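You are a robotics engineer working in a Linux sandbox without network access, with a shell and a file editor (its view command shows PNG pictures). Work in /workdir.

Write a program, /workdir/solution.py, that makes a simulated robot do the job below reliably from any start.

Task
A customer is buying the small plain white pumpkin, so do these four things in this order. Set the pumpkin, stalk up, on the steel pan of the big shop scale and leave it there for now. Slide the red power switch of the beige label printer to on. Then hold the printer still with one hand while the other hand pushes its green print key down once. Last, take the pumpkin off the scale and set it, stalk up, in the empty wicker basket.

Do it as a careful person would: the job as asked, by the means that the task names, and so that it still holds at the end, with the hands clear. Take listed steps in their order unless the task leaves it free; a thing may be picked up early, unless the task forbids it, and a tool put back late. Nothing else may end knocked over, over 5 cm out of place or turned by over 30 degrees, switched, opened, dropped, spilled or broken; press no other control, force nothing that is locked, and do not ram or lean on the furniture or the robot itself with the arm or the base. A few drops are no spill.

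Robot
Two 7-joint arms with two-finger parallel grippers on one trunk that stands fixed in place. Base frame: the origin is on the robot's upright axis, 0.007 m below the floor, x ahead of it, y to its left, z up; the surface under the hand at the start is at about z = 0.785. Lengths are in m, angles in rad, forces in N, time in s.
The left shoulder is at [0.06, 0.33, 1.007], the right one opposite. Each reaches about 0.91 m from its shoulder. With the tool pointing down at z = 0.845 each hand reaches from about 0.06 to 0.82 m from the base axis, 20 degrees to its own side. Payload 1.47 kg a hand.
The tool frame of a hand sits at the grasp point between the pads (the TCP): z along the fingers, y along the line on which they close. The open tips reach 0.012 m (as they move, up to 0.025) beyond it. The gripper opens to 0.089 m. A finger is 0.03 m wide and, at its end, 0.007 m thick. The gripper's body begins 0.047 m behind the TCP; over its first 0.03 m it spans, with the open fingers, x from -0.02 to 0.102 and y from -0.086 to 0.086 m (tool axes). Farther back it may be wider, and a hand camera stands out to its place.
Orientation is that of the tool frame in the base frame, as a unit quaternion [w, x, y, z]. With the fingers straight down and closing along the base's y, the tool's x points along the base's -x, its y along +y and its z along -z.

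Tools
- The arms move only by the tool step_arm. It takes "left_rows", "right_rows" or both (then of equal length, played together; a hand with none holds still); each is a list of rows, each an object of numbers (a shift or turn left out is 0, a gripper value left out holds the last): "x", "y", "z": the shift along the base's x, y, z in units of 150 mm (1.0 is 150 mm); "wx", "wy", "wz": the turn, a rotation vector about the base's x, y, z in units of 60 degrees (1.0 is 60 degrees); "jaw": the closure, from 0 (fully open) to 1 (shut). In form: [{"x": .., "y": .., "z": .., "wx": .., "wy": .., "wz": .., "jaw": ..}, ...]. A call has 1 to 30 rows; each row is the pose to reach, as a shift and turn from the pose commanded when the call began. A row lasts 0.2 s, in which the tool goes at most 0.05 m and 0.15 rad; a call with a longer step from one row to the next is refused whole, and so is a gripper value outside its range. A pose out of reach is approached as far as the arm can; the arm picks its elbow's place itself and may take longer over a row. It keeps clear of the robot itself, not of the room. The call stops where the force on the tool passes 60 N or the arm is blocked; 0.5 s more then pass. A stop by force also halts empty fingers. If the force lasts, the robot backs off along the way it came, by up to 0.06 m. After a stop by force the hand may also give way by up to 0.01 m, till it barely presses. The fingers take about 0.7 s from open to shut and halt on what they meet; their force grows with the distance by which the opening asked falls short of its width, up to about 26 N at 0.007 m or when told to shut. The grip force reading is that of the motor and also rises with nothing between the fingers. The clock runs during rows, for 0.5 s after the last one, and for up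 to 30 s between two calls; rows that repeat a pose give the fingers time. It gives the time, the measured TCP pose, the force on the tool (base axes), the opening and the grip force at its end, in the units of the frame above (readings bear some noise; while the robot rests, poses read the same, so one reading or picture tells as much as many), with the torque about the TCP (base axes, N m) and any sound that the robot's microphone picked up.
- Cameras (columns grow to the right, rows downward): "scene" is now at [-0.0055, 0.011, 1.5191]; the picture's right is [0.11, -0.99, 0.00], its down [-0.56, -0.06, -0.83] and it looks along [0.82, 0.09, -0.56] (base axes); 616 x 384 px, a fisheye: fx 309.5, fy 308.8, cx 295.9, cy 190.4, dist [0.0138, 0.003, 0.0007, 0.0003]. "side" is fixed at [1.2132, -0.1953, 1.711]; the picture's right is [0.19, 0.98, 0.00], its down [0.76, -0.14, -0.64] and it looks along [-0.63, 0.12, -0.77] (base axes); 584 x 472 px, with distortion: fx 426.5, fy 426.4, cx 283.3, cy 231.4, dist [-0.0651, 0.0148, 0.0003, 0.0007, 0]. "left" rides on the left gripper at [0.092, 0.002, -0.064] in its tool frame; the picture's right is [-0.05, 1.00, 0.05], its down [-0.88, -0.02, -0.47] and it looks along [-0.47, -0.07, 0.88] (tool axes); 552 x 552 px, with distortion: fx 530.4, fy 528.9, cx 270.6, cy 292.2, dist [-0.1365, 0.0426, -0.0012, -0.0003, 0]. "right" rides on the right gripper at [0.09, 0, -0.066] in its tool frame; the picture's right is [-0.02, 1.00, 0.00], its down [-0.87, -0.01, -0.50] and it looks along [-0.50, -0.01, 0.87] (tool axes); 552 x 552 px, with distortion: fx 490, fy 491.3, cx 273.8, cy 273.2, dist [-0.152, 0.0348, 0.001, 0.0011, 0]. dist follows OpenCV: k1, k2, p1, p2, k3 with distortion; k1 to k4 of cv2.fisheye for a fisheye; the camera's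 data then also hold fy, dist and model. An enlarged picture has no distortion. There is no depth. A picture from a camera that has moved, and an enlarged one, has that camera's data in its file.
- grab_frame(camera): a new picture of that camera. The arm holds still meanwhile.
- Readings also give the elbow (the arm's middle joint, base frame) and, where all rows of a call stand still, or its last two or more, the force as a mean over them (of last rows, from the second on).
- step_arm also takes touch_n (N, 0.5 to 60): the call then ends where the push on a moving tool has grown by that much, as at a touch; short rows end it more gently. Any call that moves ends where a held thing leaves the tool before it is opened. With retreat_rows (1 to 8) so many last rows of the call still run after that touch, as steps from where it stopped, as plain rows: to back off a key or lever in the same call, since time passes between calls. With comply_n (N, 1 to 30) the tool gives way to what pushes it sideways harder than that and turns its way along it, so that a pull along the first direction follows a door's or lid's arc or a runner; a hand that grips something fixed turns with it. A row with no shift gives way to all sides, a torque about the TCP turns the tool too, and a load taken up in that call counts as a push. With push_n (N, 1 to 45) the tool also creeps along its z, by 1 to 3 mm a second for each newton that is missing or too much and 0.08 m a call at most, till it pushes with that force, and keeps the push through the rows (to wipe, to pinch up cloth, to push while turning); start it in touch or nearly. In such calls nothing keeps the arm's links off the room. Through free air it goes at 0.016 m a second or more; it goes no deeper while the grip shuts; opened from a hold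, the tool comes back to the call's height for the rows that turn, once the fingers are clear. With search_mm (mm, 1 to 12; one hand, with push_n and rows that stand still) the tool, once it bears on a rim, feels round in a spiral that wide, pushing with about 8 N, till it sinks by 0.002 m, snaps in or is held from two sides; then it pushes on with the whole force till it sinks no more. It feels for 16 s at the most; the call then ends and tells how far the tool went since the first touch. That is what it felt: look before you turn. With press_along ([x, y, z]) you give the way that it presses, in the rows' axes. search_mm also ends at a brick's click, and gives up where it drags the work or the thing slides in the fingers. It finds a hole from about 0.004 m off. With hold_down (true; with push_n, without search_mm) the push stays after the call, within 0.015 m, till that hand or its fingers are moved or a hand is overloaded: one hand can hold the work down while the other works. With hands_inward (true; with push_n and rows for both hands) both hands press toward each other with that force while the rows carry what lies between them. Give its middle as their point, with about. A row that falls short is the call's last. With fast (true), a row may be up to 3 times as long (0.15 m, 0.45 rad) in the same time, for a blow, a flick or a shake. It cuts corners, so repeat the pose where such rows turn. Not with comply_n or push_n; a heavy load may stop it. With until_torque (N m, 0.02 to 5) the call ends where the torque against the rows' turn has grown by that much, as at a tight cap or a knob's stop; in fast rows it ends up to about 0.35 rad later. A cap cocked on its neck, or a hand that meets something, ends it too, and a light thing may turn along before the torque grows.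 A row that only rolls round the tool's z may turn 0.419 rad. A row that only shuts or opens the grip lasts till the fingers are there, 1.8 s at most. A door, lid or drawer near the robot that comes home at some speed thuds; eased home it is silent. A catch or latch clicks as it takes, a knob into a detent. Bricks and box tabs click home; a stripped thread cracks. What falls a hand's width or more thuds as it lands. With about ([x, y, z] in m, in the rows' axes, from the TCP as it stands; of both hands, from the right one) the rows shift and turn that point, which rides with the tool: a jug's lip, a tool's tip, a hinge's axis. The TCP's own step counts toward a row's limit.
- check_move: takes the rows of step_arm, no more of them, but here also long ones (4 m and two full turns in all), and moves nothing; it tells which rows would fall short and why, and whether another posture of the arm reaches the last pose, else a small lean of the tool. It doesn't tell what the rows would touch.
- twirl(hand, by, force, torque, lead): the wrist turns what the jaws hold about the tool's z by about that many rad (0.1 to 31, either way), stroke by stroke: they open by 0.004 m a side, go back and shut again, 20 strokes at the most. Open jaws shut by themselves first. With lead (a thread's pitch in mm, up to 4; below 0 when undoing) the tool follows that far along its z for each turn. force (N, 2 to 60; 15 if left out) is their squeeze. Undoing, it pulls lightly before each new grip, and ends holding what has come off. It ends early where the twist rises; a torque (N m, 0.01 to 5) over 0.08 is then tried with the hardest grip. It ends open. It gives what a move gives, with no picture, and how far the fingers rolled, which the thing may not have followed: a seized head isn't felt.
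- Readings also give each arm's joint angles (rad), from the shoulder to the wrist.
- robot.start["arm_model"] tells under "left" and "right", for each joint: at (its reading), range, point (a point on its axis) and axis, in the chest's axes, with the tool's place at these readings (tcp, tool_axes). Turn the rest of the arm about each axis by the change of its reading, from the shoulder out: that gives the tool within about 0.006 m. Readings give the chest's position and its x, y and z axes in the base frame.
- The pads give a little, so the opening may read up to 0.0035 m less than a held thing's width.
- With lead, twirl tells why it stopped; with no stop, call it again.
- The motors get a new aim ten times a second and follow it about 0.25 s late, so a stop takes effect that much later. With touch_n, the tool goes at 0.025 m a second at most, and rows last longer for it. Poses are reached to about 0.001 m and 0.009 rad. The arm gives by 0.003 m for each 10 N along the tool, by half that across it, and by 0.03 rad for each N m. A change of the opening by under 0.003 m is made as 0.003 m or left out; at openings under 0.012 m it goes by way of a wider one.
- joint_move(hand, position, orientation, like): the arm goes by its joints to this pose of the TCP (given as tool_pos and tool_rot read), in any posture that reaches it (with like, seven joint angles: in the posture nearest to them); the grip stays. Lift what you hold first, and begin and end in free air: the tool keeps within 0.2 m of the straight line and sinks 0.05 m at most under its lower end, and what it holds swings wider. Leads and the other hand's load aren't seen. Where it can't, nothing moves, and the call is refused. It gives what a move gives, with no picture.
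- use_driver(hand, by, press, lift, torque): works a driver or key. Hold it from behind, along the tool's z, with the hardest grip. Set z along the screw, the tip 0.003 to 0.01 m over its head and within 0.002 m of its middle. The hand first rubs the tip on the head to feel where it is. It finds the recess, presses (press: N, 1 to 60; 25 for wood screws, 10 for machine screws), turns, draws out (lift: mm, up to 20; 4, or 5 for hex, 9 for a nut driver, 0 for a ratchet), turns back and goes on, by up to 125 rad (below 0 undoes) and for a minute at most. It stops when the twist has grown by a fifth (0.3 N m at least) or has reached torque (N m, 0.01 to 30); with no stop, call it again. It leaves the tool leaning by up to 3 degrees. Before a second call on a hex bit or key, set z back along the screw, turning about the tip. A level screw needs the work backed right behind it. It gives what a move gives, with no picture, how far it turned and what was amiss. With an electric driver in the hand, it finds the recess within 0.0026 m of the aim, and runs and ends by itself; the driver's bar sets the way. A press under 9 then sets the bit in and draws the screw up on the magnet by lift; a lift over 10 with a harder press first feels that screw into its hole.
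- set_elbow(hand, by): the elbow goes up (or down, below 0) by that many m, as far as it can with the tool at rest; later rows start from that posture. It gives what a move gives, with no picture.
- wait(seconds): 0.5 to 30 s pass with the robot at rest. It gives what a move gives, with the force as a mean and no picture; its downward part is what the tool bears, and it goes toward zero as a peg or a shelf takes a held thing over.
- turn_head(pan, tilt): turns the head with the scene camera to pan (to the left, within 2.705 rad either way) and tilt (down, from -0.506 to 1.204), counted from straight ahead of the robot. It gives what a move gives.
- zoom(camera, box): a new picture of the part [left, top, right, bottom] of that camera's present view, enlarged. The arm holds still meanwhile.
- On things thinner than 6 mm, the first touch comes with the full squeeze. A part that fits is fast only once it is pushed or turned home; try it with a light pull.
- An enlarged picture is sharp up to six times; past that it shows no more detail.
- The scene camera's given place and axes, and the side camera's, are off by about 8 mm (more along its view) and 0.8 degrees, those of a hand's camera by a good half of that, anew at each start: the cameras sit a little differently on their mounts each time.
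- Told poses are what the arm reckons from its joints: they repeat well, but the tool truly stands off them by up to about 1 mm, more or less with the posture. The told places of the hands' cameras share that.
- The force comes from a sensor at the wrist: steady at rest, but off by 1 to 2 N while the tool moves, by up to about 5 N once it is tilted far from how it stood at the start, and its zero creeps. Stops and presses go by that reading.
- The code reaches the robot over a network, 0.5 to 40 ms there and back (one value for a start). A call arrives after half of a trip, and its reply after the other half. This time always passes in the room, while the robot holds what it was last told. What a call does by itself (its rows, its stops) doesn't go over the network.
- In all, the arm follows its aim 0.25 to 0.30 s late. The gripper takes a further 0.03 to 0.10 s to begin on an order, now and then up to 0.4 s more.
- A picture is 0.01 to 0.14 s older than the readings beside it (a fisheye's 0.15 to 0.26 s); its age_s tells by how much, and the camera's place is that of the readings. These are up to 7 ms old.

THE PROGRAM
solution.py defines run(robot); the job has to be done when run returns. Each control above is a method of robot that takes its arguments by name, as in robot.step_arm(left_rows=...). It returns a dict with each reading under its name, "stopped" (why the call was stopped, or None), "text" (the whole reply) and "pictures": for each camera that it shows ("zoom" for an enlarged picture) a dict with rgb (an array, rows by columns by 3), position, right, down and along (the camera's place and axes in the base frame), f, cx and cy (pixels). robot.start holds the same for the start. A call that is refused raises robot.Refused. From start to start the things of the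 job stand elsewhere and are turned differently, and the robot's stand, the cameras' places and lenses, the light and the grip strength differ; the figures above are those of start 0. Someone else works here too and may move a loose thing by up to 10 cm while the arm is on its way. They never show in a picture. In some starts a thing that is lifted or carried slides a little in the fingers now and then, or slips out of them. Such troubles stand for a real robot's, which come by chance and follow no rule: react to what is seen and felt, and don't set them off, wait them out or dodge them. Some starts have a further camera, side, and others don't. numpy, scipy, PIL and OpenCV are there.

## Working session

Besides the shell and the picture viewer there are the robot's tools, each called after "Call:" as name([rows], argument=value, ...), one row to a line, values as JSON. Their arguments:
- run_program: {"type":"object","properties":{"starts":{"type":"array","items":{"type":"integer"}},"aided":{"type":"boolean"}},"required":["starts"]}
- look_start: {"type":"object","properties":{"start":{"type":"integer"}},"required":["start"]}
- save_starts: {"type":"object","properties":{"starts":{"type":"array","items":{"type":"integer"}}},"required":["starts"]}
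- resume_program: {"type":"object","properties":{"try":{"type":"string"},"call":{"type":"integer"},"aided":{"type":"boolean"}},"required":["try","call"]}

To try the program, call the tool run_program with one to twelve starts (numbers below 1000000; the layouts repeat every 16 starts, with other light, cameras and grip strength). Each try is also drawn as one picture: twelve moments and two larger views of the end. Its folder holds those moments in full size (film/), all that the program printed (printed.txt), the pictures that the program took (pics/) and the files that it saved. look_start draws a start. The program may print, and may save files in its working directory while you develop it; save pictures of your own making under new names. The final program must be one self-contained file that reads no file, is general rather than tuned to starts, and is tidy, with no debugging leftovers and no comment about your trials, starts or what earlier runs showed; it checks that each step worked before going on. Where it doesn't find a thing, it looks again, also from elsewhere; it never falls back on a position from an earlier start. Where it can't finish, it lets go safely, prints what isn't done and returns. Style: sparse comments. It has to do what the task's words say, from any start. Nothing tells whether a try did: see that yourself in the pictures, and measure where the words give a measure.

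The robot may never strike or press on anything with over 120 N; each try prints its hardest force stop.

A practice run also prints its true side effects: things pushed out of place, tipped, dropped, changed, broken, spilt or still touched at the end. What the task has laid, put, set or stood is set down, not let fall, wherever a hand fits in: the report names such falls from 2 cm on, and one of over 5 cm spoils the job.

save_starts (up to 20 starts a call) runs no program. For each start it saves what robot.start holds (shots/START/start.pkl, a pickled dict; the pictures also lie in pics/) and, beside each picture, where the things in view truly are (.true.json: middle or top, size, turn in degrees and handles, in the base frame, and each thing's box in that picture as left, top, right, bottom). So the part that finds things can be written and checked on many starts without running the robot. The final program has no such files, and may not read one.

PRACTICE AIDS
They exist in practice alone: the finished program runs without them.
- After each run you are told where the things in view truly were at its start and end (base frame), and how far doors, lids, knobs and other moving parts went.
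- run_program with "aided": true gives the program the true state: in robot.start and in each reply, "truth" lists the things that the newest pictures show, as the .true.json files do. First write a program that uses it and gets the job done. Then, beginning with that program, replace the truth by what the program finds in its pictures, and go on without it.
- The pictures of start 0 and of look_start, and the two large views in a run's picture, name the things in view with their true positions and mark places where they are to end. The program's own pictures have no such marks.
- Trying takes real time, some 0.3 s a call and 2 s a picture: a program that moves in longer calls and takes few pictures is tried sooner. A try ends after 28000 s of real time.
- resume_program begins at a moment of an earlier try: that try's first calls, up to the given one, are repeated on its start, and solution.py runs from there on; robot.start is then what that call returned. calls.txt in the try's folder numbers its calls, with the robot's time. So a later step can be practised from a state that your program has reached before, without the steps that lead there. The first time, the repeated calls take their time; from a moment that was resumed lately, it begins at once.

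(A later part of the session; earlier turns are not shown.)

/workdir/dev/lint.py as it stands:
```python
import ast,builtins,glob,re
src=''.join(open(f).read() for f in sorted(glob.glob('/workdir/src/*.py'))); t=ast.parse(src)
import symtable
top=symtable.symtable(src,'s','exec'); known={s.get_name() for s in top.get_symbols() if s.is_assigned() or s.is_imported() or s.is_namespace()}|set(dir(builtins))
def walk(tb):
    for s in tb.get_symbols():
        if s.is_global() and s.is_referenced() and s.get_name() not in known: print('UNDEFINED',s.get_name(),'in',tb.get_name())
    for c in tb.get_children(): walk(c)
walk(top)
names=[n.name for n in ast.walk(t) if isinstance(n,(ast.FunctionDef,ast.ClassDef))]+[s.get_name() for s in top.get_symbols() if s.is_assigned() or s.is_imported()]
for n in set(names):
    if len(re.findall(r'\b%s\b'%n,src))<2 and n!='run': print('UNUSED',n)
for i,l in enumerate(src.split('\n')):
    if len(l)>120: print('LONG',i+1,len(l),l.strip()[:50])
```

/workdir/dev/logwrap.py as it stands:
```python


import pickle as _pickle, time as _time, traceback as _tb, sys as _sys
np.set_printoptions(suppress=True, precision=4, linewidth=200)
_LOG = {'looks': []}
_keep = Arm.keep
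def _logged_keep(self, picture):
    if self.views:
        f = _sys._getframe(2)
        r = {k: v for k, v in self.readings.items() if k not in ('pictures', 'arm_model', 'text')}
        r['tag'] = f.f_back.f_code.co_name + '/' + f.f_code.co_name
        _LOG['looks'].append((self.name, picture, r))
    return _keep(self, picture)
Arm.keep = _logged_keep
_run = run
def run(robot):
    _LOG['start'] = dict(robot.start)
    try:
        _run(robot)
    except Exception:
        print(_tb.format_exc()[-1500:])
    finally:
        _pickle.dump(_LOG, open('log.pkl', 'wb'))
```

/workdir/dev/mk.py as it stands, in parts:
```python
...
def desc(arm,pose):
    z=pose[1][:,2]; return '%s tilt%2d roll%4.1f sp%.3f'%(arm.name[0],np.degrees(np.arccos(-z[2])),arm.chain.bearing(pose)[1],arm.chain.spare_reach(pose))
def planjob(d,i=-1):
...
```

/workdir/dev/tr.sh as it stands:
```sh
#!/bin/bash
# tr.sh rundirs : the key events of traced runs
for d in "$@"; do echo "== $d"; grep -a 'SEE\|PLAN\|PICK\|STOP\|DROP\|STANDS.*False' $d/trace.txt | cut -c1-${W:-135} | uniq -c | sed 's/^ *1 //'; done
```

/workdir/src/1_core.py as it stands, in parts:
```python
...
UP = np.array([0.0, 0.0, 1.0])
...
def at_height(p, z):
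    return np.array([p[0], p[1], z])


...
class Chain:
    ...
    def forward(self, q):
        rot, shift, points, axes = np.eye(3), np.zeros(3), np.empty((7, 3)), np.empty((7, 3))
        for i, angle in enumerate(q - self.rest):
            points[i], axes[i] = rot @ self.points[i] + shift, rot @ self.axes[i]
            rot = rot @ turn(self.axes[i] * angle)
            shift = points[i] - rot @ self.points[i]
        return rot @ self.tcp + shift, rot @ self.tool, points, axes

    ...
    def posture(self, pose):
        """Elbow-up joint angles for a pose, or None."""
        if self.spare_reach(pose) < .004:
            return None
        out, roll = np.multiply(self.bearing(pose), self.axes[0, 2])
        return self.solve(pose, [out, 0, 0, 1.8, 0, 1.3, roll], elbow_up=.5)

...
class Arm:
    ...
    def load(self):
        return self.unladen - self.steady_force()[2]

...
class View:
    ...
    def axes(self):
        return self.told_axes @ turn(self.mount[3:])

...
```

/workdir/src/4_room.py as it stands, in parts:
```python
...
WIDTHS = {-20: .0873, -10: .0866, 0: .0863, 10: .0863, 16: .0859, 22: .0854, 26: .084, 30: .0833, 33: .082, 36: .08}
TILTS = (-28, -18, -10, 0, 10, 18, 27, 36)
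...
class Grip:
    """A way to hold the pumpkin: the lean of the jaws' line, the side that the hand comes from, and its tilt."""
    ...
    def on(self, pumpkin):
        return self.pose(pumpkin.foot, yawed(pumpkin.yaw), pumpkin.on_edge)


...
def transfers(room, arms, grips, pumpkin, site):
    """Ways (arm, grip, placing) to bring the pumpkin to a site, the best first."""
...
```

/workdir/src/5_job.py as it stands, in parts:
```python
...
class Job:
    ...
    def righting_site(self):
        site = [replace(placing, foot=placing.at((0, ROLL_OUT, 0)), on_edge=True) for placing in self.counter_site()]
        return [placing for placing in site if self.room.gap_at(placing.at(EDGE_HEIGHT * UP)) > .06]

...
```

```bash
cd /workdir && for d in runs/027_start2 runs/027_start3 runs/027_start4 runs/027_start11 runs/027_start12; do W=125 dev/tr.sh $d | awk '/==/{print} /DOWN/{f=1} f' | head -24; done
```

```text
== runs/027_start2
SEE pumpkin [ 0.4546 -0.0696  0.7347] DOWN yaw 11 size 0.961 fit 0.82
SEE pumpkin [ 0.4507 -0.0727  0.7237] DOWN yaw 48 size 0.951 fit 0.62
PLAN right lean 16 tilt 31 grasp [ 0.4485 -0.0694  0.7545] side 1 to [ 0.3537 -0.3056  0.7652] EDGE top 0.848
PICK False lean 16 tilt 31 side 1 size 0.951 w/s 0.0930 off(tool) [  -0.6   -0.8 -150.4] grip 0.1
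SEE pumpkin [ 0.4505 -0.0726  0.7237] DOWN yaw 48 size 0.948 fit 0.65
PLAN right lean 16 tilt 31 grasp [ 0.4483 -0.0692  0.7545] side 1 to [ 0.3536 -0.3058  0.7652] EDGE top 0.848
PICK False lean 16 tilt 31 side 1 size 0.948 w/s 0.0932 off(tool) [  -0.5    0.2 -150.5] grip 0.0
SEE pumpkin [ 0.4514 -0.0698  0.7237] DOWN yaw 10 size 0.969 fit 0.83
PLAN right lean 22 tilt 35 grasp [ 0.4539 -0.0662  0.7591] side 1 to [ 0.3509 -0.3077  0.7643] EDGE top 0.839
PICK False lean 22 tilt 35 side 1 size 0.969 w/s 0.0912 off(tool) [  -0.1    0.3 -149.9] grip 0.0
SEE pumpkin [ 0.4507 -0.0727  0.7237] DOWN yaw 49 size 0.951 fit 0.58
SEE pumpkin [ 0.4507 -0.0726  0.7237] DOWN yaw 49 size 0.949 fit 0.62
SEE pumpkin [ 0.452  -0.067   0.7237] up yaw 6 size 0.967 fit 0.58
SEE pumpkin None
SEE pumpkin [ 0.4468 -0.0717  0.7367] DOWN yaw 8 size 0.969 fit 0.82
SEE pumpkin [ 0.4506 -0.0728  0.7237] DOWN yaw 49 size 0.948 fit 0.62
PLAN right lean 16 tilt 31 grasp [ 0.4484 -0.0694  0.7545] side 1 to [ 0.3536 -0.3058  0.7652] EDGE top 0.848
PICK False lean 16 tilt 31 side 1 size 0.948 w/s 0.0933 off(tool) [   0.     0.3 -150.5] grip 0.1
SEE pumpkin [ 0.4516 -0.0702  0.7306] DOWN yaw 11 size 0.948 fit 0.87
PLAN right lean 16 tilt 31 grasp [ 0.452  -0.0662  0.7614] side 1 to [ 0.3536 -0.3058  0.7652] EDGE top 0.840
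PICK False lean 16 tilt 31 side 1 size 0.948 w/s 0.0933 off(tool) [  -0.6    0.6 -150.2] grip 0.1
SEE pumpkin [ 0.4515 -0.0704  0.7306] DOWN yaw 11 size 0.948 fit 0.88
PLAN right lean 22 tilt 35 grasp [ 0.4541 -0.0668  0.766 ] side 1 to [ 0.3502 -0.3095  0.7642] EDGE top 0.840
== runs/027_start3
SEE pumpkin [0.3834 0.3899 0.7309] DOWN yaw -99 size 0.945 fit 0.52
SEE pumpkin [0.3787 0.3919 0.7212] DOWN yaw -102 size 0.945 fit 0.87
PLAN right lean 30 tilt 39 grasp [0.371  0.3895 0.762 ] side 1 to [0.7663 0.1258 0.7548]  top 0.907
PICK True lean 30 tilt 39 side 1 size 0.945 w/s 0.0843 off(tool) [ 5.4  6.6 -6.6] grip 22.6
SEE pumpkin [0.7711 0.1189 0.714 ] DOWN yaw -164 size 0.940 fit 0.98
PLAN left lean 10 tilt 29 grasp [0.7724 0.1149 0.74  ] side 1 to [0.872  0.1976 0.7568] EDGE top 0.792
PICK False lean 10 tilt 29 side 1 size 0.940 w/s 0.0946 off(tool) [   0.     0.1 -149.8] grip 0.1
SEE pumpkin [0.7705 0.12   0.714 ] DOWN yaw -164 size 0.941 fit 0.95
PLAN left lean 10 tilt 29 grasp [0.7718 0.116  0.74  ] side 1 to [0.8721 0.1976 0.7568] EDGE top 0.792
PICK False lean 10 tilt 29 side 1 size 0.941 w/s 0.0945 off(tool) [   0.9   -0.1 -149.7] grip 0.1
SEE pumpkin [0.7705 0.1199 0.714 ] DOWN yaw -163 size 0.941 fit 0.95
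PLAN left lean 10 tilt 29 grasp [0.7718 0.1159 0.74  ] side 1 to [0.8721 0.1976 0.7568] EDGE top 0.792
PICK False lean 10 tilt 29 side 1 size 0.941 w/s 0.0945 off(tool) [  -0.5   -1.3 -149.8] grip 0.0
SEE pumpkin [0.7706 0.12   0.714 ] DOWN yaw -163 size 0.940 fit 0.95
PLAN left lean 10 tilt 29 grasp [0.7719 0.116  0.74  ] side 1 to [0.8721 0.1976 0.7568] EDGE top 0.792
PICK False lean 10 tilt 29 side 1 size 0.940 w/s 0.0946 off(tool) [  -0.3   -1.1 -149.9] grip 0.1
SEE pumpkin [0.7704 0.1199 0.714 ] DOWN yaw -164 size 0.940 fit 0.95
PLAN left lean 10 tilt 29 grasp [0.7717 0.1159 0.74  ] side 1 to [0.8721 0.1976 0.7568] EDGE top 0.792
PICK False lean 10 tilt 29 side 1 size 0.940 w/s 0.0946 off(tool) [  -0.2   -0.1 -150.1] grip 0.0
SEE pumpkin [0.7705 0.1199 0.714 ] DOWN yaw -163 size 0.941 fit 0.95
PLAN left lean 10 tilt 29 grasp [0.7719 0.1158 0.74  ] side 1 to [0.8721 0.1976 0.7568] EDGE top 0.792
PICK False lean 10 tilt 29 side 1 size 0.941 w/s 0.0945 off(tool) [   0.7    0.2 -149.7] grip 0.0
SEE pumpkin [0.7706 0.1198 0.714 ] DOWN yaw -164 size 0.941 fit 0.95
== runs/027_start4
SEE pumpkin [0.5071 0.0338 0.712 ] DOWN yaw 6 size 0.948 fit 0.63
SEE pumpkin [0.5056 0.0329 0.712 ] DOWN yaw 6 size 0.926 fit 0.80
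PLAN right lean SLIDE tilt 0 grasp [0.5056 0.0329 0.7476] side 1 to [ 0.532  -0.072   0.7476]  top 0.752
SEE pumpkin [ 0.5301 -0.0688  0.712 ] DOWN yaw -15 size 0.921 fit 0.93
PLAN left lean -10 tilt 29 grasp [ 0.5317 -0.065   0.738 ] side 1 to [ 0.5403 -0.1348  0.7546] EDGE top 0.810
PICK False lean -10 tilt 29 side 1 size 0.921 w/s 0.0963 off(tool) [   0.6    0.8 -150.6] grip 0.0
SEE pumpkin [ 0.5303 -0.069   0.712 ] DOWN yaw -15 size 0.921 fit 0.98
PLAN left lean -10 tilt 29 grasp [ 0.5318 -0.0652  0.738 ] side 1 to [ 0.5403 -0.1348  0.7546] EDGE top 0.810
PICK False lean -10 tilt 29 side 1 size 0.921 w/s 0.0963 off(tool) [   2.2    0.4 -149.2] grip 0.0
SEE pumpkin [ 0.5303 -0.0689  0.712 ] DOWN yaw -15 size 0.922 fit 1.00
PLAN left lean -10 tilt 29 grasp [ 0.5318 -0.0651  0.738 ] side 1 to [ 0.5404 -0.1348  0.7547] EDGE top 0.810
PICK False lean -10 tilt 29 side 1 size 0.922 w/s 0.0962 off(tool) [   0.3   -0.2 -150.6] grip 0.1
SEE pumpkin [ 0.5302 -0.069   0.712 ] DOWN yaw -15 size 0.923 fit 0.97
PLAN left lean -10 tilt 29 grasp [ 0.5318 -0.0652  0.738 ] side 1 to [ 0.5405 -0.1348  0.7547] EDGE top 0.810
PICK False lean -10 tilt 29 side 1 size 0.923 w/s 0.0961 off(tool) [   0.1    0.1 -150.2] grip 0.0
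SEE pumpkin [ 0.5305 -0.0688  0.712 ] DOWN yaw -15 size 0.922 fit 0.98
PLAN left lean -10 tilt 29 grasp [ 0.5321 -0.065   0.738 ] side 1 to [ 0.5404 -0.1348  0.7547] EDGE top 0.810
PICK False lean -10 tilt 29 side 1 size 0.922 w/s 0.0962 off(tool) [  -0.4   -0.2 -151.1] grip 0.1
SEE pumpkin [ 0.5305 -0.0689  0.712 ] DOWN yaw -15 size 0.923 fit 0.98
PLAN left lean -10 tilt 29 grasp [ 0.5321 -0.0651  0.738 ] side 1 to [ 0.5405 -0.1348  0.7547] EDGE top 0.810
PICK False lean -10 tilt 29 side 1 size 0.923 w/s 0.0961 off(tool) [  -0.8    0.4 -149.9] grip 0.1
SEE pumpkin [ 0.5305 -0.0688  0.712 ] DOWN yaw -15 size 0.923 fit 0.98
PLAN left lean -10 tilt 29 grasp [ 0.5321 -0.065   0.738 ] side 1 to [ 0.5405 -0.1348  0.7547] EDGE top 0.810
== runs/027_start11
SEE pumpkin [ 0.6327 -0.016   0.7455] DOWN yaw 150 size 0.986 fit 0.55
SEE pumpkin [ 0.6349 -0.0178  0.7455] up yaw -52 size 0.978 fit 0.85
PLAN left lean SLIDE tilt 17 grasp [ 0.6354 -0.0165  0.7825] side 1 to [ 0.4844 -0.1666  0.7825]  top 0.797
SEE pumpkin [ 0.4863 -0.1687  0.7455] up yaw -44 size 0.976 fit 0.93
PLAN right lean 0 tilt 10 grasp [ 0.4876 -0.1686  0.7594] side -1 to [ 0.7751 -0.28    0.8599]  top 0.907
PICK True lean 0 tilt 10 side -1 size 0.976 w/s 0.0861 off(tool) [  2.2  -0.3 -16. ] grip 27.9
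SEE pumpkin [ 0.7735 -0.28    0.8456] up yaw -75 size 0.976 fit 0.87
SEE pumpkin [ 0.7736 -0.2796  0.8469] up yaw -75 size 0.976 fit 0.95
PLAN right lean 0 tilt 10 grasp [ 0.7748 -0.2802  0.8608] side -1 to [0.4298 0.2602 0.7682]  top 0.922
PICK True lean 0 tilt 10 side -1 size 0.976 w/s 0.0857 off(tool) [  2.2   0.2 -15.8] grip 27.8
DROP [ 0.7219 -0.1971  0.1591] ([0.526, -0.187], 0.031, 7)
SEE pumpkin [ 0.5256 -0.1866  0.7455] up yaw -56 size 0.995 fit 0.60
SEE pumpkin [ 0.5235 -0.1871  0.7455] up yaw -56 size 0.973 fit 0.97
PLAN left lean 0 tilt 10 grasp [ 0.5249 -0.1873  0.7594] side -1 to [0.4332 0.2892 0.7682]  top 0.920
PICK True lean 0 tilt 10 side -1 size 0.973 w/s 0.0863 off(tool) [  2.5  -0.2 -13.1] grip 27.4
SEE pumpkin [0.4332 0.2892 0.7536] up yaw -30 size 0.973 fit 0.83
SEE pumpkin [0.4334 0.2891 0.7537] up yaw -29 size 0.973 fit 0.90
PLAN right lean 0 tilt 10 grasp [0.4347 0.2895 0.7677] side -1 to [ 0.7751 -0.28    0.8599]  top 0.922
PICK True lean 0 tilt 10 side -1 size 0.973 w/s 0.0863 off(tool) [  1.9   0.3 -13.8] grip 27.8
DROP [ 0.6881 -0.1344  0.1588] ([0.533, -0.079], 0.031, 170)
      3 SEE pumpkin None
SEE pumpkin [ 0.5329 -0.0815  0.7455] DOWN yaw 15 size 0.976 fit 0.82
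SEE pumpkin [ 0.5331 -0.0817  0.7455] DOWN yaw 14 size 0.973 fit 0.90
== runs/027_start12
SEE pumpkin [ 0.4419 -0.2054  0.7109] DOWN yaw -115 size 0.923 fit 0.57
      4 SEE pumpkin None
SEE pumpkin [ 0.4431 -0.2069  0.7109] DOWN yaw -151 size 0.961 fit 0.80
SEE pumpkin [ 0.4417 -0.2083  0.7109] DOWN yaw -162 size 0.951 fit 0.63
PLAN right lean -20 tilt 33 grasp [ 0.4447 -0.2122  0.7448] side 1 to [ 0.4609 -0.3591  0.7516] EDGE top 0.795
PICK True lean -20 tilt 33 side 1 size 0.951 w/s 0.0879 off(tool) [-5.2 -4.1 -5. ] grip 22.5
 348.6 r set_down<carry 22 {'touch_n': 2} p [ 0.4577 -0.36    0.7824] F [-1.3 -4.3 -1.2] w 0.0836 oF [ 1. -0. -0.] j3 -0.1  S
 358.6 r set_down<carry 22 {'touch_n': 2} p [ 0.4538 -0.3595  0.7814] F [-1.3 -4.3 -1.1] w 0.0836 oF [ 1. -0.  0.] j3 -0.1  S
 367.9 r set_down<carry 22 {'touch_n': 2} p [ 0.4543 -0.3592  0.7696] F [-1.3 -4.4 -1.3] w 0.0836 oF [ 1. -0. -0.] j3 -0.1  S
 375.1 r set_down<carry 22 {'touch_n': 2} p [ 0.4537 -0.3592  0.7703] F [-1.4 -4.3 -1.3] w 0.0836 oF [ 1. -0. -0.] j3 -0.1  S
 382.3 r set_down<carry 22 {'touch_n': 2} p [ 0.4535 -0.3592  0.7712] F [-1.5 -4.5 -1.1] w 0.0836 oF [ 1. -0. -0.] j3 -0.1  S
 389.5 r set_down<carry 22 {'touch_n': 2} p [ 0.4533 -0.359   0.7719] F [-1.5 -4.3 -1.2] w 0.0836 oF [ 1. -1. -0.] j3 -0.1  S
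 396.7 r set_down<carry 22 {'touch_n': 2} p [ 0.4532 -0.3592  0.7725] F [-1.5 -4.4 -1.1] w 0.0836 oF [ 1. -0. -0.] j3 -0.1  S
 401.9 r set_down<carry 1  p [ 0.4529 -0.3591  0.7731] F [-1.6 -4.3 -1.2] w 0.0836 oF [ 1. -0. -0.] j3 -0.1  STOP stopped in 
 404.7 r set_down<carry 22 {'touch_n': 2} p [ 0.4545 -0.3571  0.7733] F [-1.5 -4.4 -0.9] w 0.0836 oF [ 1. -0. -0.] j3 -0.1  S
 409.8 r set_down<carry 1  p [ 0.4541 -0.3572  0.774 ] F [-1.3 -4.7 -1. ] w 0.0836 oF [ 0. -0.  0.] j3 -0.1  STOP stopped in 
 412.7 r set_down<carry 22 {'touch_n': 2} p [ 0.4542 -0.3569  0.7744] F [-1.7 -4.5 -0.7] w 0.0836 oF [1. 0. 0.] j3 -0.1  STOP
 418.3 r steady_force<load 4  p [ 0.4542 -0.3566  0.7749] F [-1.5 -4.5 -0.7] w 0.0836 oF [ 1. -0.  0.] j3 -0.1  STOP stopped 
 419.7 r set_down<carry 22 {'touch_n': 2} p [ 0.4541 -0.3566  0.7757] F [-1.6 -4.4 -0.9] w 0.0836 oF [ 1. -0. -0.] j3 -0.1  S
 425.0 r set_down<carry 1  p [ 0.4543 -0.3567  0.7756] F [-1.6 -4.5 -0.9] w 0.0836 oF [ 0. -1. -0.] j3 -0.1  STOP stopped in 
 427.8 r set_down<stand_clear 22 {'touch_n': 2} p [ 0.4539 -0.3565  0.7756] F [-1.6 -4.5 -0.9] w 0.0836 oF [ 0. -0. -0.] j3 -
 435.1 r set_down<stand_clear 22 {'touch_n': 2} p [ 0.4538 -0.357   0.7754] F [-1.6 -4.3 -0.9] w 0.0836 oF [ 1. -0. -0.] j3 -
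 442.4 r set_down<stand_clear 22 {'touch_n': 2} p [ 0.4537 -0.3571  0.7753] F [-1.5 -4.5 -1.1] w 0.0836 oF [ 1.  0. -0.] j3 -
```

```bash
cd /workdir && ls runs/027_start12 runs/027_start12/film | head -40; grep -a -n "STOP" runs/027_start12/trace.txt | head -3; n=$(grep -a -n "STOP" runs/027_start12/trace.txt | head -1 | cut -d: -f1); sed -n "$((n-12)),$((n+1))p" runs/027_start12/trace.txt | cut -c1-170; cat dev/show.py
```

```text
runs/027_start12:
calls.txt
film
film.png
log.pkl
pics
printed.txt
sky.png
solution.py
trace.txt

runs/027_start12/film:
00_0s.png
01_23s.png
02_47s.png
03_72s.png
04_114s.png
05_145s.png
06_175s.png
07_222s.png
08_287s.png
09_359s.png
10_425s.png
11_511s.png
122: 348.6 r set_down<carry 22 {'touch_n': 2} p [ 0.4577 -0.36    0.7824] F [-1.3 -4.3 -1.2] w 0.0836 oF [ 1. -0. -0.] j3 -0.1  STOP stopped in row 18 (right hand): the arm was blocked (hand on something outside); the comma
129: 358.6 r set_down<carry 22 {'touch_n': 2} p [ 0.4538 -0.3595  0.7814] F [-1.3 -4.3 -1.1] w 0.0836 oF [ 1. -0.  0.] j3 -0.1  STOP stopped in row 12 (right hand): the arm was blocked (hand on something outside); the comma
136: 367.9 r set_down<carry 22 {'touch_n': 2} p [ 0.4543 -0.3592  0.7696] F [-1.3 -4.4 -1.3] w 0.0836 oF [ 1. -0. -0.] j3 -0.1  STOP stopped in row 13 (right hand): the arm was blocked (hand on something outside); the comma
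 326.7 r pick<bring_pumpkin 20 {'touch_n': 6} p [ 0.4451 -0.2134  0.7426] F [3.3 0.4 3.3] w 0.0891 oF [ 1. -0. -1.] j3 0.6  
 327.8 r jaw<pick 2  p [ 0.4449 -0.2126  0.7444] F [2.3 0.5 8.6] w 0.084 oF [ 1. -0. -1.] j3 0.6  
 329.0 r pick<bring_pumpkin 3  p [ 0.4433 -0.2145  0.7522] F [ 2.  -1.2 -2.6] w 0.084 oF [ 1. -0. -1.] j3 0.6  
 330.3 r steady_force<load 4  p [ 0.4433 -0.2145  0.7527] F [ 1.9 -1.3 -2.6] w 0.0836 oF [ 1. -0. -1.] j3 0.6  
PICK True lean -20 tilt 33 side 1 size 0.951 w/s 0.0879 off(tool) [-5.2 -4.1 -5. ] grip 22.5
 331.7 r carry<dropping 4  p [ 0.4449 -0.2126  0.7797] F [ 2.  -1.5 -2.3] w 0.0836 oF [ 1. -1. -1.] j3 0.6  
 332.6 r carry<dropping 1  p [ 0.4444 -0.2118  0.7902] F [ 1.9 -1.5 -2.4] w 0.0836 oF [ 1. -0. -1.] j3 0.6  
 338.1 r carry<dropping 22  p [ 0.4566 -0.3204  0.7945] F [-2.8 -1.7 -1.8] w 0.0836 oF [ 0. -0. -0.] j3 0.9  
 340.3 r carry<dropping 8  p [ 0.4603 -0.3582  0.786 ] F [-1.5 -4.1 -1.2] w 0.0836 oF [ 0. -0. -0.] j3 0.2  
 341.0 r carry<dropping 1 {'touch_n': 5} p [ 0.4615 -0.3591  0.787 ] F [-1.5 -4.5 -1.4] w 0.0836 oF [ 0. -0.  0.] j3 0.2  
 342.4 r steady_force<carry 4  p [ 0.4614 -0.3592  0.7869] F [-1.4 -4.5 -1.4] w 0.0836 oF [ 0. -0.  0.] j3 0.2  
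 343.8 r steady_force<load 4  p [ 0.4614 -0.3592  0.7869] F [-1.4 -4.6 -1.3] w 0.0836 oF [0. 0. 0.] j3 0.2  
 348.6 r set_down<carry 22 {'touch_n': 2} p [ 0.4577 -0.36    0.7824] F [-1.3 -4.3 -1.2] w 0.0836 oF [ 1. -0. -0.] j3 -0.1  STOP stopped in row 18 (right hand): the arm w
 349.3 r set_down<carry 1  p [ 0.4578 -0.36    0.7807] F [-1.4 -4.5 -1.4] w 0.0836 oF [ 1. -1.  0.] j3 -0.1  
"show.py cols size pattern rundirs... : montage of logged looks whose tag matches"
import sys,pickle,re,cv2,numpy as np
cols,size,pat=int(sys.argv[1]),int(sys.argv[2]),sys.argv[3]; ims=[]
for d in sys.argv[4:]:
    for i,(n,p,r) in enumerate(pickle.load(open(d+'/log.pkl','rb'))['looks']):
        lab='%s #%d %s %s'%(d.rstrip('/').split('start')[-1],i,n[0],r['tag'])
        if re.search(pat,lab):
            im=cv2.resize(np.uint8(p['rgb'])[...,::-1],(size,size),interpolation=cv2.INTER_AREA); cv2.putText(im,lab,(3,14),0,.45,(0,0,255)); ims.append(im)
ims+=[ims[0]*0]*(-len(ims)%cols)
cv2.imwrite('/workdir/dev/m.png',np.vstack([np.hstack(ims[i:i+cols]) for i in range(0,len(ims),cols)]))
```

```bash
cd /workdir && n=$(grep -a -n "PICK False" runs/027_start4/trace.txt | head -1 | cut -d: -f1); sed -n "$((n-12)),$((n+1))p" runs/027_start4/trace.txt | cut -c1-170; ls runs/027_start4/pics | tail -5
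```

```text
 380.3 l follow_route<travel 9  p [ 0.4987 -0.0949  0.8466] F [ 2.1 -0.1 -0.1] w 0.0887 oF [0. 0. 0.] j3 0.8  
 381.3 l follow_route<travel 2  p [ 0.498  -0.0945  0.8159] F [ 2.1  0.4 -0.2] w 0.0887 oF [0. 0. 0.] j3 0.8  
PLAN left lean -10 tilt 29 grasp [ 0.5317 -0.065   0.738 ] side 1 to [ 0.5403 -0.1348  0.7546] EDGE top 0.810
 383.0 l jaw<bring_pumpkin 2  p [ 0.4985 -0.0956  0.8157] F [ 2.   0.2 -0.4] w 0.0887 oF [0. 0. 0.] j3 0.8  
 384.4 l steady_force<bring_pumpkin 4  p [ 0.4985 -0.0956  0.8158] F [ 2.1  0.1 -0.3] w 0.0887 oF [0. 0. 0.] j3 0.8  
 386.2 l pick<bring_pumpkin 6 {'touch_n': 4} p [ 0.5098 -0.0846  0.79  ] F [ 2.3  0.  -0.6] w 0.0887 oF [0. 0. 0.] j3 0.8  
 388.2 l jaw<release 2  p [ 0.5097 -0.0849  0.7904] F [ 2.   0.1 -0.3] w 0.0887 oF [0. 0. 0.] j3 0.8  
 389.4 l release<pick 3  p [ 0.5072 -0.0877  0.7971] F [ 2.3  0.2 -0.8] w 0.0887 oF [0. 0. 0.] j3 0.8  
 390.7 l steady_force<load 4  p [ 0.5072 -0.0875  0.7969] F [ 2.2  0.1 -0.8] w 0.0887 oF [0. 0. 0.] j3 0.8  
 391.9 l release<pick 3  p [ 0.5041 -0.0894  0.8037] F [ 1.8  0.3 -0.5] w 0.0887 oF [0. 0. 0.] j3 0.8  
 393.3 l steady_force<load 4  p [ 0.5042 -0.0894  0.8036] F [ 2.1  0.6 -0.3] w 0.0887 oF [0. 0. 0.] j3 0.8  
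 396.0 l release<pick 11  p [ 0.4756 -0.115   0.8686] F [ 2.6  0.3 -0.8] w 0.0887 oF [0. 0. 0.] j3 0.9  
PICK False lean -10 tilt 29 side 1 size 0.921 w/s 0.0963 off(tool) [   0.6    0.8 -150.6] grip 0.0
 400.5 l follow_route<travel 18  p [ 0.4927 -0.0344  0.8785] F [ 0.2  0.  -1. ] w 0.0887 oF [ 0. -0.  0.] j3 0.9  
423_left.png
431_left.json
431_left.png
439_scene.json
439_scene.png
```

```bash
cd /workdir && python3 - <<'E'
import cv2,numpy as np,pickle
a=cv2.imread('runs/027_start12/film/09_359s.png'); print(a.shape)
L=pickle.load(open('runs/027_start4/log.pkl','rb'))['looks']
ims=[np.uint8(p['rgb'])[...,::-1] for n,p,r in L if 'pick' in r['tag']]
b=ims[-1]
h=552
a=cv2.resize(a,(int(a.shape[1]*h/a.shape[0]),h))
cv2.imwrite('dev/m.png',np.hstack([a,cv2.resize(b,(h,h))]))
E
```

```text
(400, 640, 3)
```

View /workdir/dev/m.png

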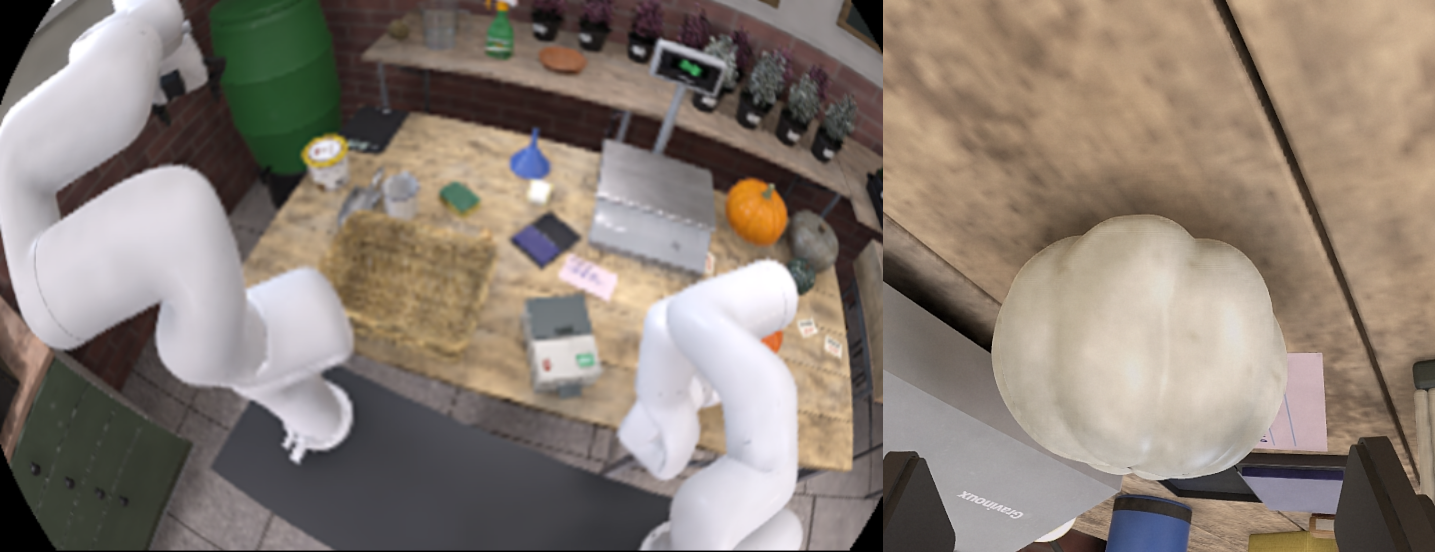

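```bash
cd /workdir && cat dev/mk.py; cat dev/resume.py; cat dev/build.sh; sed -n 1,12p dev/ed.py; grep -n "" runs/027_start12/calls.txt | sed -n '330,333p' | cut -c1-200
```

```text
from off import *
import off
def mkjob(d):
    "Job after its survey, from a run's log (or from the old survey runs)"
    f=d+'/room.pkl'
    J=Job.__new__(Job); J.jammed=[]; J.printed=False
    if '/008_' in d or '/009_' in d:
        arms,T,z,R=cached(d)
    else:
        arms,T=offline(d); L=pickle.load(open(d+'/log.pkl','rb')); z=L['counter']
        for a,m in zip(arms,L['mounts']): a.mount[:]=m
        R=None if os.path.exists(f) else Relief([v for a in arms for v in a.views[1:10]],z,(.1,-.84),(1.06,.84))
    J.arms=arms; J.readings=arms[0].readings
    if not os.path.exists(f):
        off.survey=lambda arms:R
        J.look_around(); D=dict(J.room.__dict__); D['things']={k:dict(t.__dict__) for k,t in J.things.items()}; D['free']=np.float16(D['free'])
        pickle.dump(D,open(f,'wb'))
    D=pickle.load(open(f,'rb')); D['things']={k:Thing(**t) for k,t in D['things'].items()}; D['free']=np.float64(D['free'])
    J.room=Room.__new__(Room); J.room.__dict__.update(D); J.things=J.room.things
    return J,T
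def desc(arm,pose):
    z=pose[1][:,2]; return '%s tilt%2d roll%4.1f sp%.3f'%(arm.name[0],np.degrees(np.arccos(-z[2])),arm.chain.bearing(pose)[1],arm.chain.spare_reach(pose))
def planjob(d,i=-1):
    "Job as it stood at the i-th plan() of a traced run"
    L=pickle.load(open(d+'/log.pkl','rb')); D,rd,jam=L['plans'][i]
    J=Job.__new__(Job); J.jammed=jam; J.readings=rd; J.arms=[]
    for n,(lp,la) in zip(('right','left'),L['lenses']):
        a=Arm.__new__(Arm); a.name,a.readings,a.side,a.lens_place,a.lens_axis=n,rd,1 if n=='left' else -1,lp,la
        a.chain=Chain(rd['arm_model'][n],np.array(rd['chest position'])); J.arms.append(a)
    J.room=Room.__new__(Room); J.room.__dict__.update(D)
    J.things=J.room.things={k:Thing(**dict(t,face=t['face'] and globals()[t['face']])) for k,t in D['things'].items()}
    J.room.cut_out({}); return J


_init = Job.__init__
def _resumed(self, robot):
    if robot.start['clock'] > 0:
        robot.start.update(robot.wait(seconds=.5))
        robot.start['pictures'] = {n: robot.grab_frame(camera=n)['pictures'][n] for n in ('left', 'right')}
    _init(self, robot)
Job.__init__ = _resumed
#!/bin/bash
# build.sh            -> final solution.py
# build.sh f1 f2 ...  -> src + logging wrapper + extra dev files
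cd /workdir
if [ $# -eq 0 ]; then cat src/*.py > solution.py; else cat src/*.py "$@" dev/logwrap.py > solution.py; fi
python3 -m py_compile solution.py && wc -l solution.py
python3 dev/lint.py
def edit(name,*pairs):
    import glob
    p=glob.glob(f'/workdir/src/{name}*')[0]; s=open(p).read()
    for a,b in zip(pairs[::2],pairs[1::2]):
        if isinstance(a,tuple):
            i=s.index(a[0]); j=s.index(a[1],i+1) if a[1] else len(s); s=s[:i]+b+s[j:]
        else:
            assert a in s,('missing',a); s=s.replace(a,b)
    open(p,'w').write(s)
```

```bash
cd /workdir && cat src/2_survey.py
```

```text
TALLEST = .3


@cache
def matches(a, b):
    """Pixels of the same spots in two views."""
    (pa, da), (pb, db) = a.features, b.features
    if min(len(pa), len(pb)) < 10:
        return np.zeros((0, 2)), np.zeros((0, 2))
    pairs = [m for m, n in cv2.BFMatcher().knnMatch(da, db, k=2) if m.distance < .72 * n.distance]
    pa, pb = pa[[m.queryIdx for m in pairs]], pb[[m.trainIdx for m in pairs]]
    if len(pairs) < 12:
        return pa[:0], pb[:0]
    _, agree = cv2.findHomography(pa, pb, cv2.RANSAC, 1.5)
    keep = np.flatnonzero(agree) if agree is not None and agree.sum() >= 10 else []
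    keep = keep[::len(keep) // 50 + 1]
    return pa[keep], pb[keep]


def calibrate(arms):
    """Correct the cameras' mounts till all views agree on the counter's grain; returns the counter's height."""
    views = [view for arm in arms for view in arm.views]
    levels = np.arange(.55, 1.0, .004)
    pairs, heights = [], []
    for a, b in itertools.combinations(views, 2):
        pa, pb = matches(a, b)
        if len(pa) and np.linalg.norm(a.place - b.place) > .05:
            z = levels[:, None, None]
            misfit = np.median(np.linalg.norm(a.on_plane(pa, z) - b.on_plane(pb, z), axis=2), axis=1)
            pairs.append((a, b, pa, pb, misfit))
            heights += [np.argmin(misfit)] * len(pa)
    if len(pairs) < 6:
        raise Trouble("the counter can't be made out")
    level = int(np.median(heights))
    pairs = [pair for pair in pairs if pair[4][level] < .03]
    spread = np.tile(np.repeat([.003, .006], 3), len(arms))

    def residuals(x):
        for arm, mount in zip(arms, x[1:].reshape(-1, 6)):
            arm.mount[:] = mount
        return np.concatenate([(a.on_plane(pa, x[0]) - b.on_plane(pb, x[0]))[:, :2].ravel()
                               * 700 / np.hypot(a.place[2] - x[0], b.place[2] - x[0])
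                               for a, b, pa, pb, _ in pairs] + [np.tile(x[1:] / spread / 6, 36)])

    x = np.r_[levels[level], np.concatenate([arm.mount for arm in arms])]
    for tolerance in (4, .7):
        x = least_squares(residuals, x, loss="cauchy", f_scale=tolerance, x_scale=.001, ftol=1e-4).x
    residuals(x)
    return float(x[0])


class Relief:
    """Heights over a part of the counter, from the level at which the views agree."""
    CELL = .004

    def __init__(self, views, counter, low, high):
        self.views, self.corner = views, at_height(low, counter)
        self.shape = tuple(np.int32(np.subtract(high, low) / self.CELL))
        self.fine = tuple(2 * n for n in self.shape)
        self.levels = np.arange(0, TALLEST, self.CELL)
        self.agreement = np.zeros((len(self.levels), *self.shape), np.float32)
        for i, level in enumerate(self.levels):
            corner = self.corner + [-self.CELL / 4, -self.CELL / 4, level]
            total, squares, count = np.zeros((3, *self.fine), np.float32)
            for view in views:
                flat = view.flatten(view.detail, corner, self.CELL / 2, self.fine)
                total += flat
                squares += flat * flat
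                count += flat != 0
            count = np.maximum(count, 1)
            likeness = self.pooled((total * total - squares) / np.maximum(count * (count - 1), 1))
            self.agreement[i] = likeness / (self.pooled(squares / count) + .1) * self.pooled(1 - 1 / count)

    def pooled(self, image):
        return cv2.GaussianBlur(cv2.resize(image, self.shape[::-1], interpolation=cv2.INTER_AREA), (0, 0), 1.2)

    def agreement_at(self, points):
        cells = (points - self.corner) / self.CELL
        return ndimage.map_coordinates(self.agreement, np.roll(cells, 1, axis=1).T, order=1)

    def surface(self, height):
        return self.corner + np.dstack([*np.indices(self.shape) * self.CELL, height])

    def skyline(self):
        """The top of all that stands on the counter. Plain things reach up to the lowest clear line of sight."""
        height = np.float32(self.levels[np.argmax(self.agreement - .8 * self.levels[:, None, None], 0)])
        sure = (self.agreement.max(0) > .36) & (abs(height - cv2.medianBlur(height, 5)) < .01)
        sure = ndimage.binary_opening(sure, np.ones((3, 3)))
        surface, bound = self.surface(height), np.where(sure, height, TALLEST)
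        details = [view.sample(view.detail, cv2.resize(surface, self.fine[::-1])) for view in self.views]
        total = sum(details)
        for view, own in zip(self.views, details):
            rest = total - own
            likeness = self.pooled(own * rest) / np.sqrt(self.pooled(own * own) * self.pooled(rest * rest) + .01)
            seen = surface[ndimage.binary_erosion(sure & (likeness > .5))] - self.corner
            rays = view.place - self.corner - seen
            for level in self.levels[::2]:
                passed = (seen + rays * (level - seen[:, 2:]) / rays[:, 2:])[seen[:, 2] < level, :2]
                cells = tuple(np.clip(np.int32(passed / self.CELL + .5), 0, np.subtract(self.shape, 1)).T)
                bound[cells] = np.minimum(bound[cells], level)
        bare = np.argwhere(ndimage.grey_opening(sure & (height < .01), 17))
        counter = cv2.fillConvexPoly(np.zeros(self.shape), cv2.convexHull(np.int32(bare[:, ::-1])), 1)
        bound = np.where(np.maximum.accumulate(counter), ndimage.median_filter(bound, 3), -TALLEST)
        return self.surface(np.where(sure, bound, ndimage.grey_opening(bound, 5)))


# Camera place, spot looked at and the hand's azimuth for the left arm; the right one mirrors them.
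STATIONS = [((.50, .53, 1.48), (.58, .57), .9), ((.34, .55, 1.51), (.32, .58), .8), ((.37, .42, 1.51), (.31, .43), .1),
            ((.56, .34, 1.47), (.68, .33), .2), ((.40, .27, 1.51), (.34, .27), -.3),
            ((.52, .14, 1.47), (.70, .08), -.5), ((.37, .08, 1.49), (.34, .05), -1.2)]


def survey(arms):
    """Look over the whole counter with both hands' cameras."""
    rounds = [[arm.viewing(np.multiply(eye, (1, arm.side, 1)), (x, y * arm.side, .78), azimuth * arm.side)
               for eye, (x, y), azimuth in STATIONS] for arm in arms]
    for arm, poses in zip(arms, rounds):
        arm.views.clear()
        arm.jaw(0)
        arm.go((at_height(arm.pose[0], max(arm.pose[0][2], 1.18)), arm.pose[1]))
        arm.swing(poses[0])
    for arm, poses in zip(arms, rounds):
        for pose in poses:
            arm.go(pose)
            arm.look()
        arm.swing(poses[1])
    counter = calibrate(arms)
    for arm, poses in zip(arms, rounds):
        for way in (-1, 1):
            arm.swing((np.array([.42, arm.side * (.28 + .13 * way), counter + TALLEST + .06]),
                       pointing(1.8 * way * arm.side, 0)))
            arm.look()
        arm.swing(arm.rest(counter))
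    return Relief([view for arm in arms for view in arm.views], calibrate(arms), (.1, -.84), (1.06, .84))
```

```bash
cd /workdir/dev && cat > t30.py <<'E'
from mk import *
J=planjob('../runs/027_start12',-1)
a=J.arms[0]; c=a.chain
print('wrist_back',c.wrist_back,'aside',c.wrist_aside,'len',c.length)
print(np.round((c.points-c.tcp)@c.tool,3)); print(np.round(c.axes@c.tool,2)); print(c.rest)
P=J.things['pumpkin']
firm=[Grip(P,*w) for w in itertools.product(WIDTHS,(1,-1),TILTS)]; firm=[g for g in firm if g.cost<np.inf]
site=J.righting_site()
for k,(arm,g,goal) in enumerate(transfers(J.room,J.arms,firm,P,site)):
    e=g.on(goal)
    q=arm.chain.posture(e)
    print(desc(arm,e),g.lean,e[0],None if q is None else (q.round(2),(arm.chain.forward(q)[2][3:,2]-J.room.counter).round(3)))
    if k==0:
        for z in (.7824,.770):
            e2=(at_height(e[0],z),e[1]); q=arm.chain.posture(e2); p,r,pts,ax=arm.chain.forward(q); print(z,(pts[3:]-J.room.counter*UP).round(3),ax[3:].round(2),r.round(2))
    if k>3: break
E
python3 t30.py
```

```text
wrist_back 0.24678252669507308 aside 0.07607282378087118 len 0.6487779001974281
[[ 0.304 -0.186  0.098]
 [ 0.304 -0.186  0.098]
 [ 0.37  -0.291 -0.167]
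 [ 0.331 -0.263 -0.188]
 [ 0.058 -0.049 -0.247]
 [ 0.058 -0.049 -0.247]
 [ 0.     0.    -0.15 ]]
[[ 0.    0.   -1.  ]
 [ 0.85  0.53  0.  ]
 [ 0.22 -0.36 -0.91]
 [ 0.63  0.76 -0.15]
 [-0.77  0.64  0.05]
 [ 0.64  0.77  0.  ]
 [ 0.    0.    1.  ]]
[ 1.0121 -0.4356 -0.3522  2.0358 -0.1461  1.5186 -2.4436]
r tilt77 roll 1.2 sp0.391 -20 [ 0.4609 -0.3591  0.7516] None
0.7824 [[ 0.213 -0.254  0.54 ]
 [ 0.293 -0.212  0.201]
 [ 0.293 -0.212  0.201]
 [ 0.352 -0.261  0.105]] [[-0.45  0.89  0.  ]
 [ 0.03  0.02 -1.  ]
 [-0.67 -0.74 -0.04]
 [ 0.73 -0.65 -0.22]] [[ 0.23 -0.65  0.73]
 [-0.08 -0.75 -0.65]
 [ 0.97  0.09 -0.22]]Traceback (most recent call last):
  File "/workdir/dev/t30.py", line 15, in <module>
    e2=(at_height(e[0],z),e[1]); q=arm.chain.posture(e2); p,r,pts,ax=arm.chain.forward(q); print(z,(pts[3:]-J.room.counter*UP).round(3),ax[3:].round(2),r.round(2))
                                                                     ~~~~~~~~~~~~~~~~~^^^
  File "<string>", line 130, in forward
TypeError: unsupported operand type(s) for -: 'NoneType' and 'float'
```

```bash
cd /workdir; cat dev/logwrap.py; python3 - <<'E'
import pickle
for d in ('027_start12','027_start2','026_start46'):
    L=pickle.load(open(f'runs/{d}/log.pkl','rb'))['looks']
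    print(d,[(i,r['tag'][:6],round(p['position'][2],2)) for i,(n,p,r) in enumerate(L)][-14:])
E
cat runs/027_start12/printed.txt runs/027_start2/printed.txt
```

```text
import pickle as _pickle, time as _time, traceback as _tb, sys as _sys
np.set_printoptions(suppress=True, precision=4, linewidth=200)
_LOG = {'looks': []}
_keep = Arm.keep
def _logged_keep(self, picture):
    if self.views:
        f = _sys._getframe(2)
        r = {k: v for k, v in self.readings.items() if k not in ('pictures', 'arm_model', 'text')}
        r['tag'] = f.f_back.f_code.co_name + '/' + f.f_code.co_name
        _LOG['looks'].append((self.name, picture, r))
    return _keep(self, picture)
Arm.keep = _logged_keep
_run = run
def run(robot):
    _LOG['start'] = dict(robot.start)
    try:
        _run(robot)
    except Exception:
        print(_tb.format_exc()[-1500:])
    finally:
        _pickle.dump(_LOG, open('log.pkl', 'wb'))
027_start12 [(16, 'search', np.float64(0.98)), (17, 'g/pick', np.float64(0.87)), (18, 'search', np.float64(0.98)), (19, 'search', np.float64(1.16)), (20, 'search', np.float64(1.16)), (21, 'search', np.float64(1.16)), (22, 'search', np.float64(1.0)), (23, 'search', np.float64(1.16)), (24, 'search', np.float64(1.16)), (25, 'search', np.float64(1.16)), (26, 'search', np.float64(1.16)), (27, 'search', np.float64(1.16)), (28, 'search', np.float64(0.98)), (29, 'g/pick', np.float64(0.81))]
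027_start2 [(55, 'search', np.float64(1.17)), (56, 'search', np.float64(1.17)), (57, 'search', np.float64(1.01)), (58, 'g/pick', np.float64(0.81)), (59, 'search', np.float64(0.99)), (60, 'g/pick', np.float64(0.82)), (61, 'search', np.float64(1.0)), (62, 'g/pick', np.float64(0.82)), (63, 'search', np.float64(1.0)), (64, 'g/pick', np.float64(0.82)), (65, 'search', np.float64(0.99)), (66, 'g/pick', np.float64(0.81)), (67, 'search', np.float64(0.99)), (68, 'g/pick', np.float64(0.81))]
026_start46 [(148, 'search', np.float64(1.24)), (149, 'search', np.float64(1.24)), (150, 'search', np.float64(1.24)), (151, 'search', np.float64(1.24)), (152, 'search', np.float64(1.24)), (153, 'search', np.float64(1.24)), (154, 'search', np.float64(1.24)), (155, 'search', np.float64(1.24)), (156, 'search', np.float64(1.24)), (157, 'search', np.float64(1.24)), (158, 'search', np.float64(1.06)), (159, 'search', np.float64(1.13)), (160, 'search', np.float64(1.24)), (161, 'search', np.float64(1.13))]
DROP [ 0.71 -0.16  0.17] -> ([0.444, -0.209], 0.029, 170)
FAILED nothing bears the pumpkin ([0.457, -0.358], 0.069, 78)
DROP [ 0.5  -0.19  0.09] -> ([0.466, -0.184], 0.03, 7)
DROP [ 0.6  -0.03  0.16] -> ([0.373, -0.055], 0.03, 7)
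DROP [0.52 0.05 0.17] -> ([0.491, 0.041], 0.03, 7)
FAILED the pumpkin doesn't get there ([0.45, -0.068], 0.03, 170)
```

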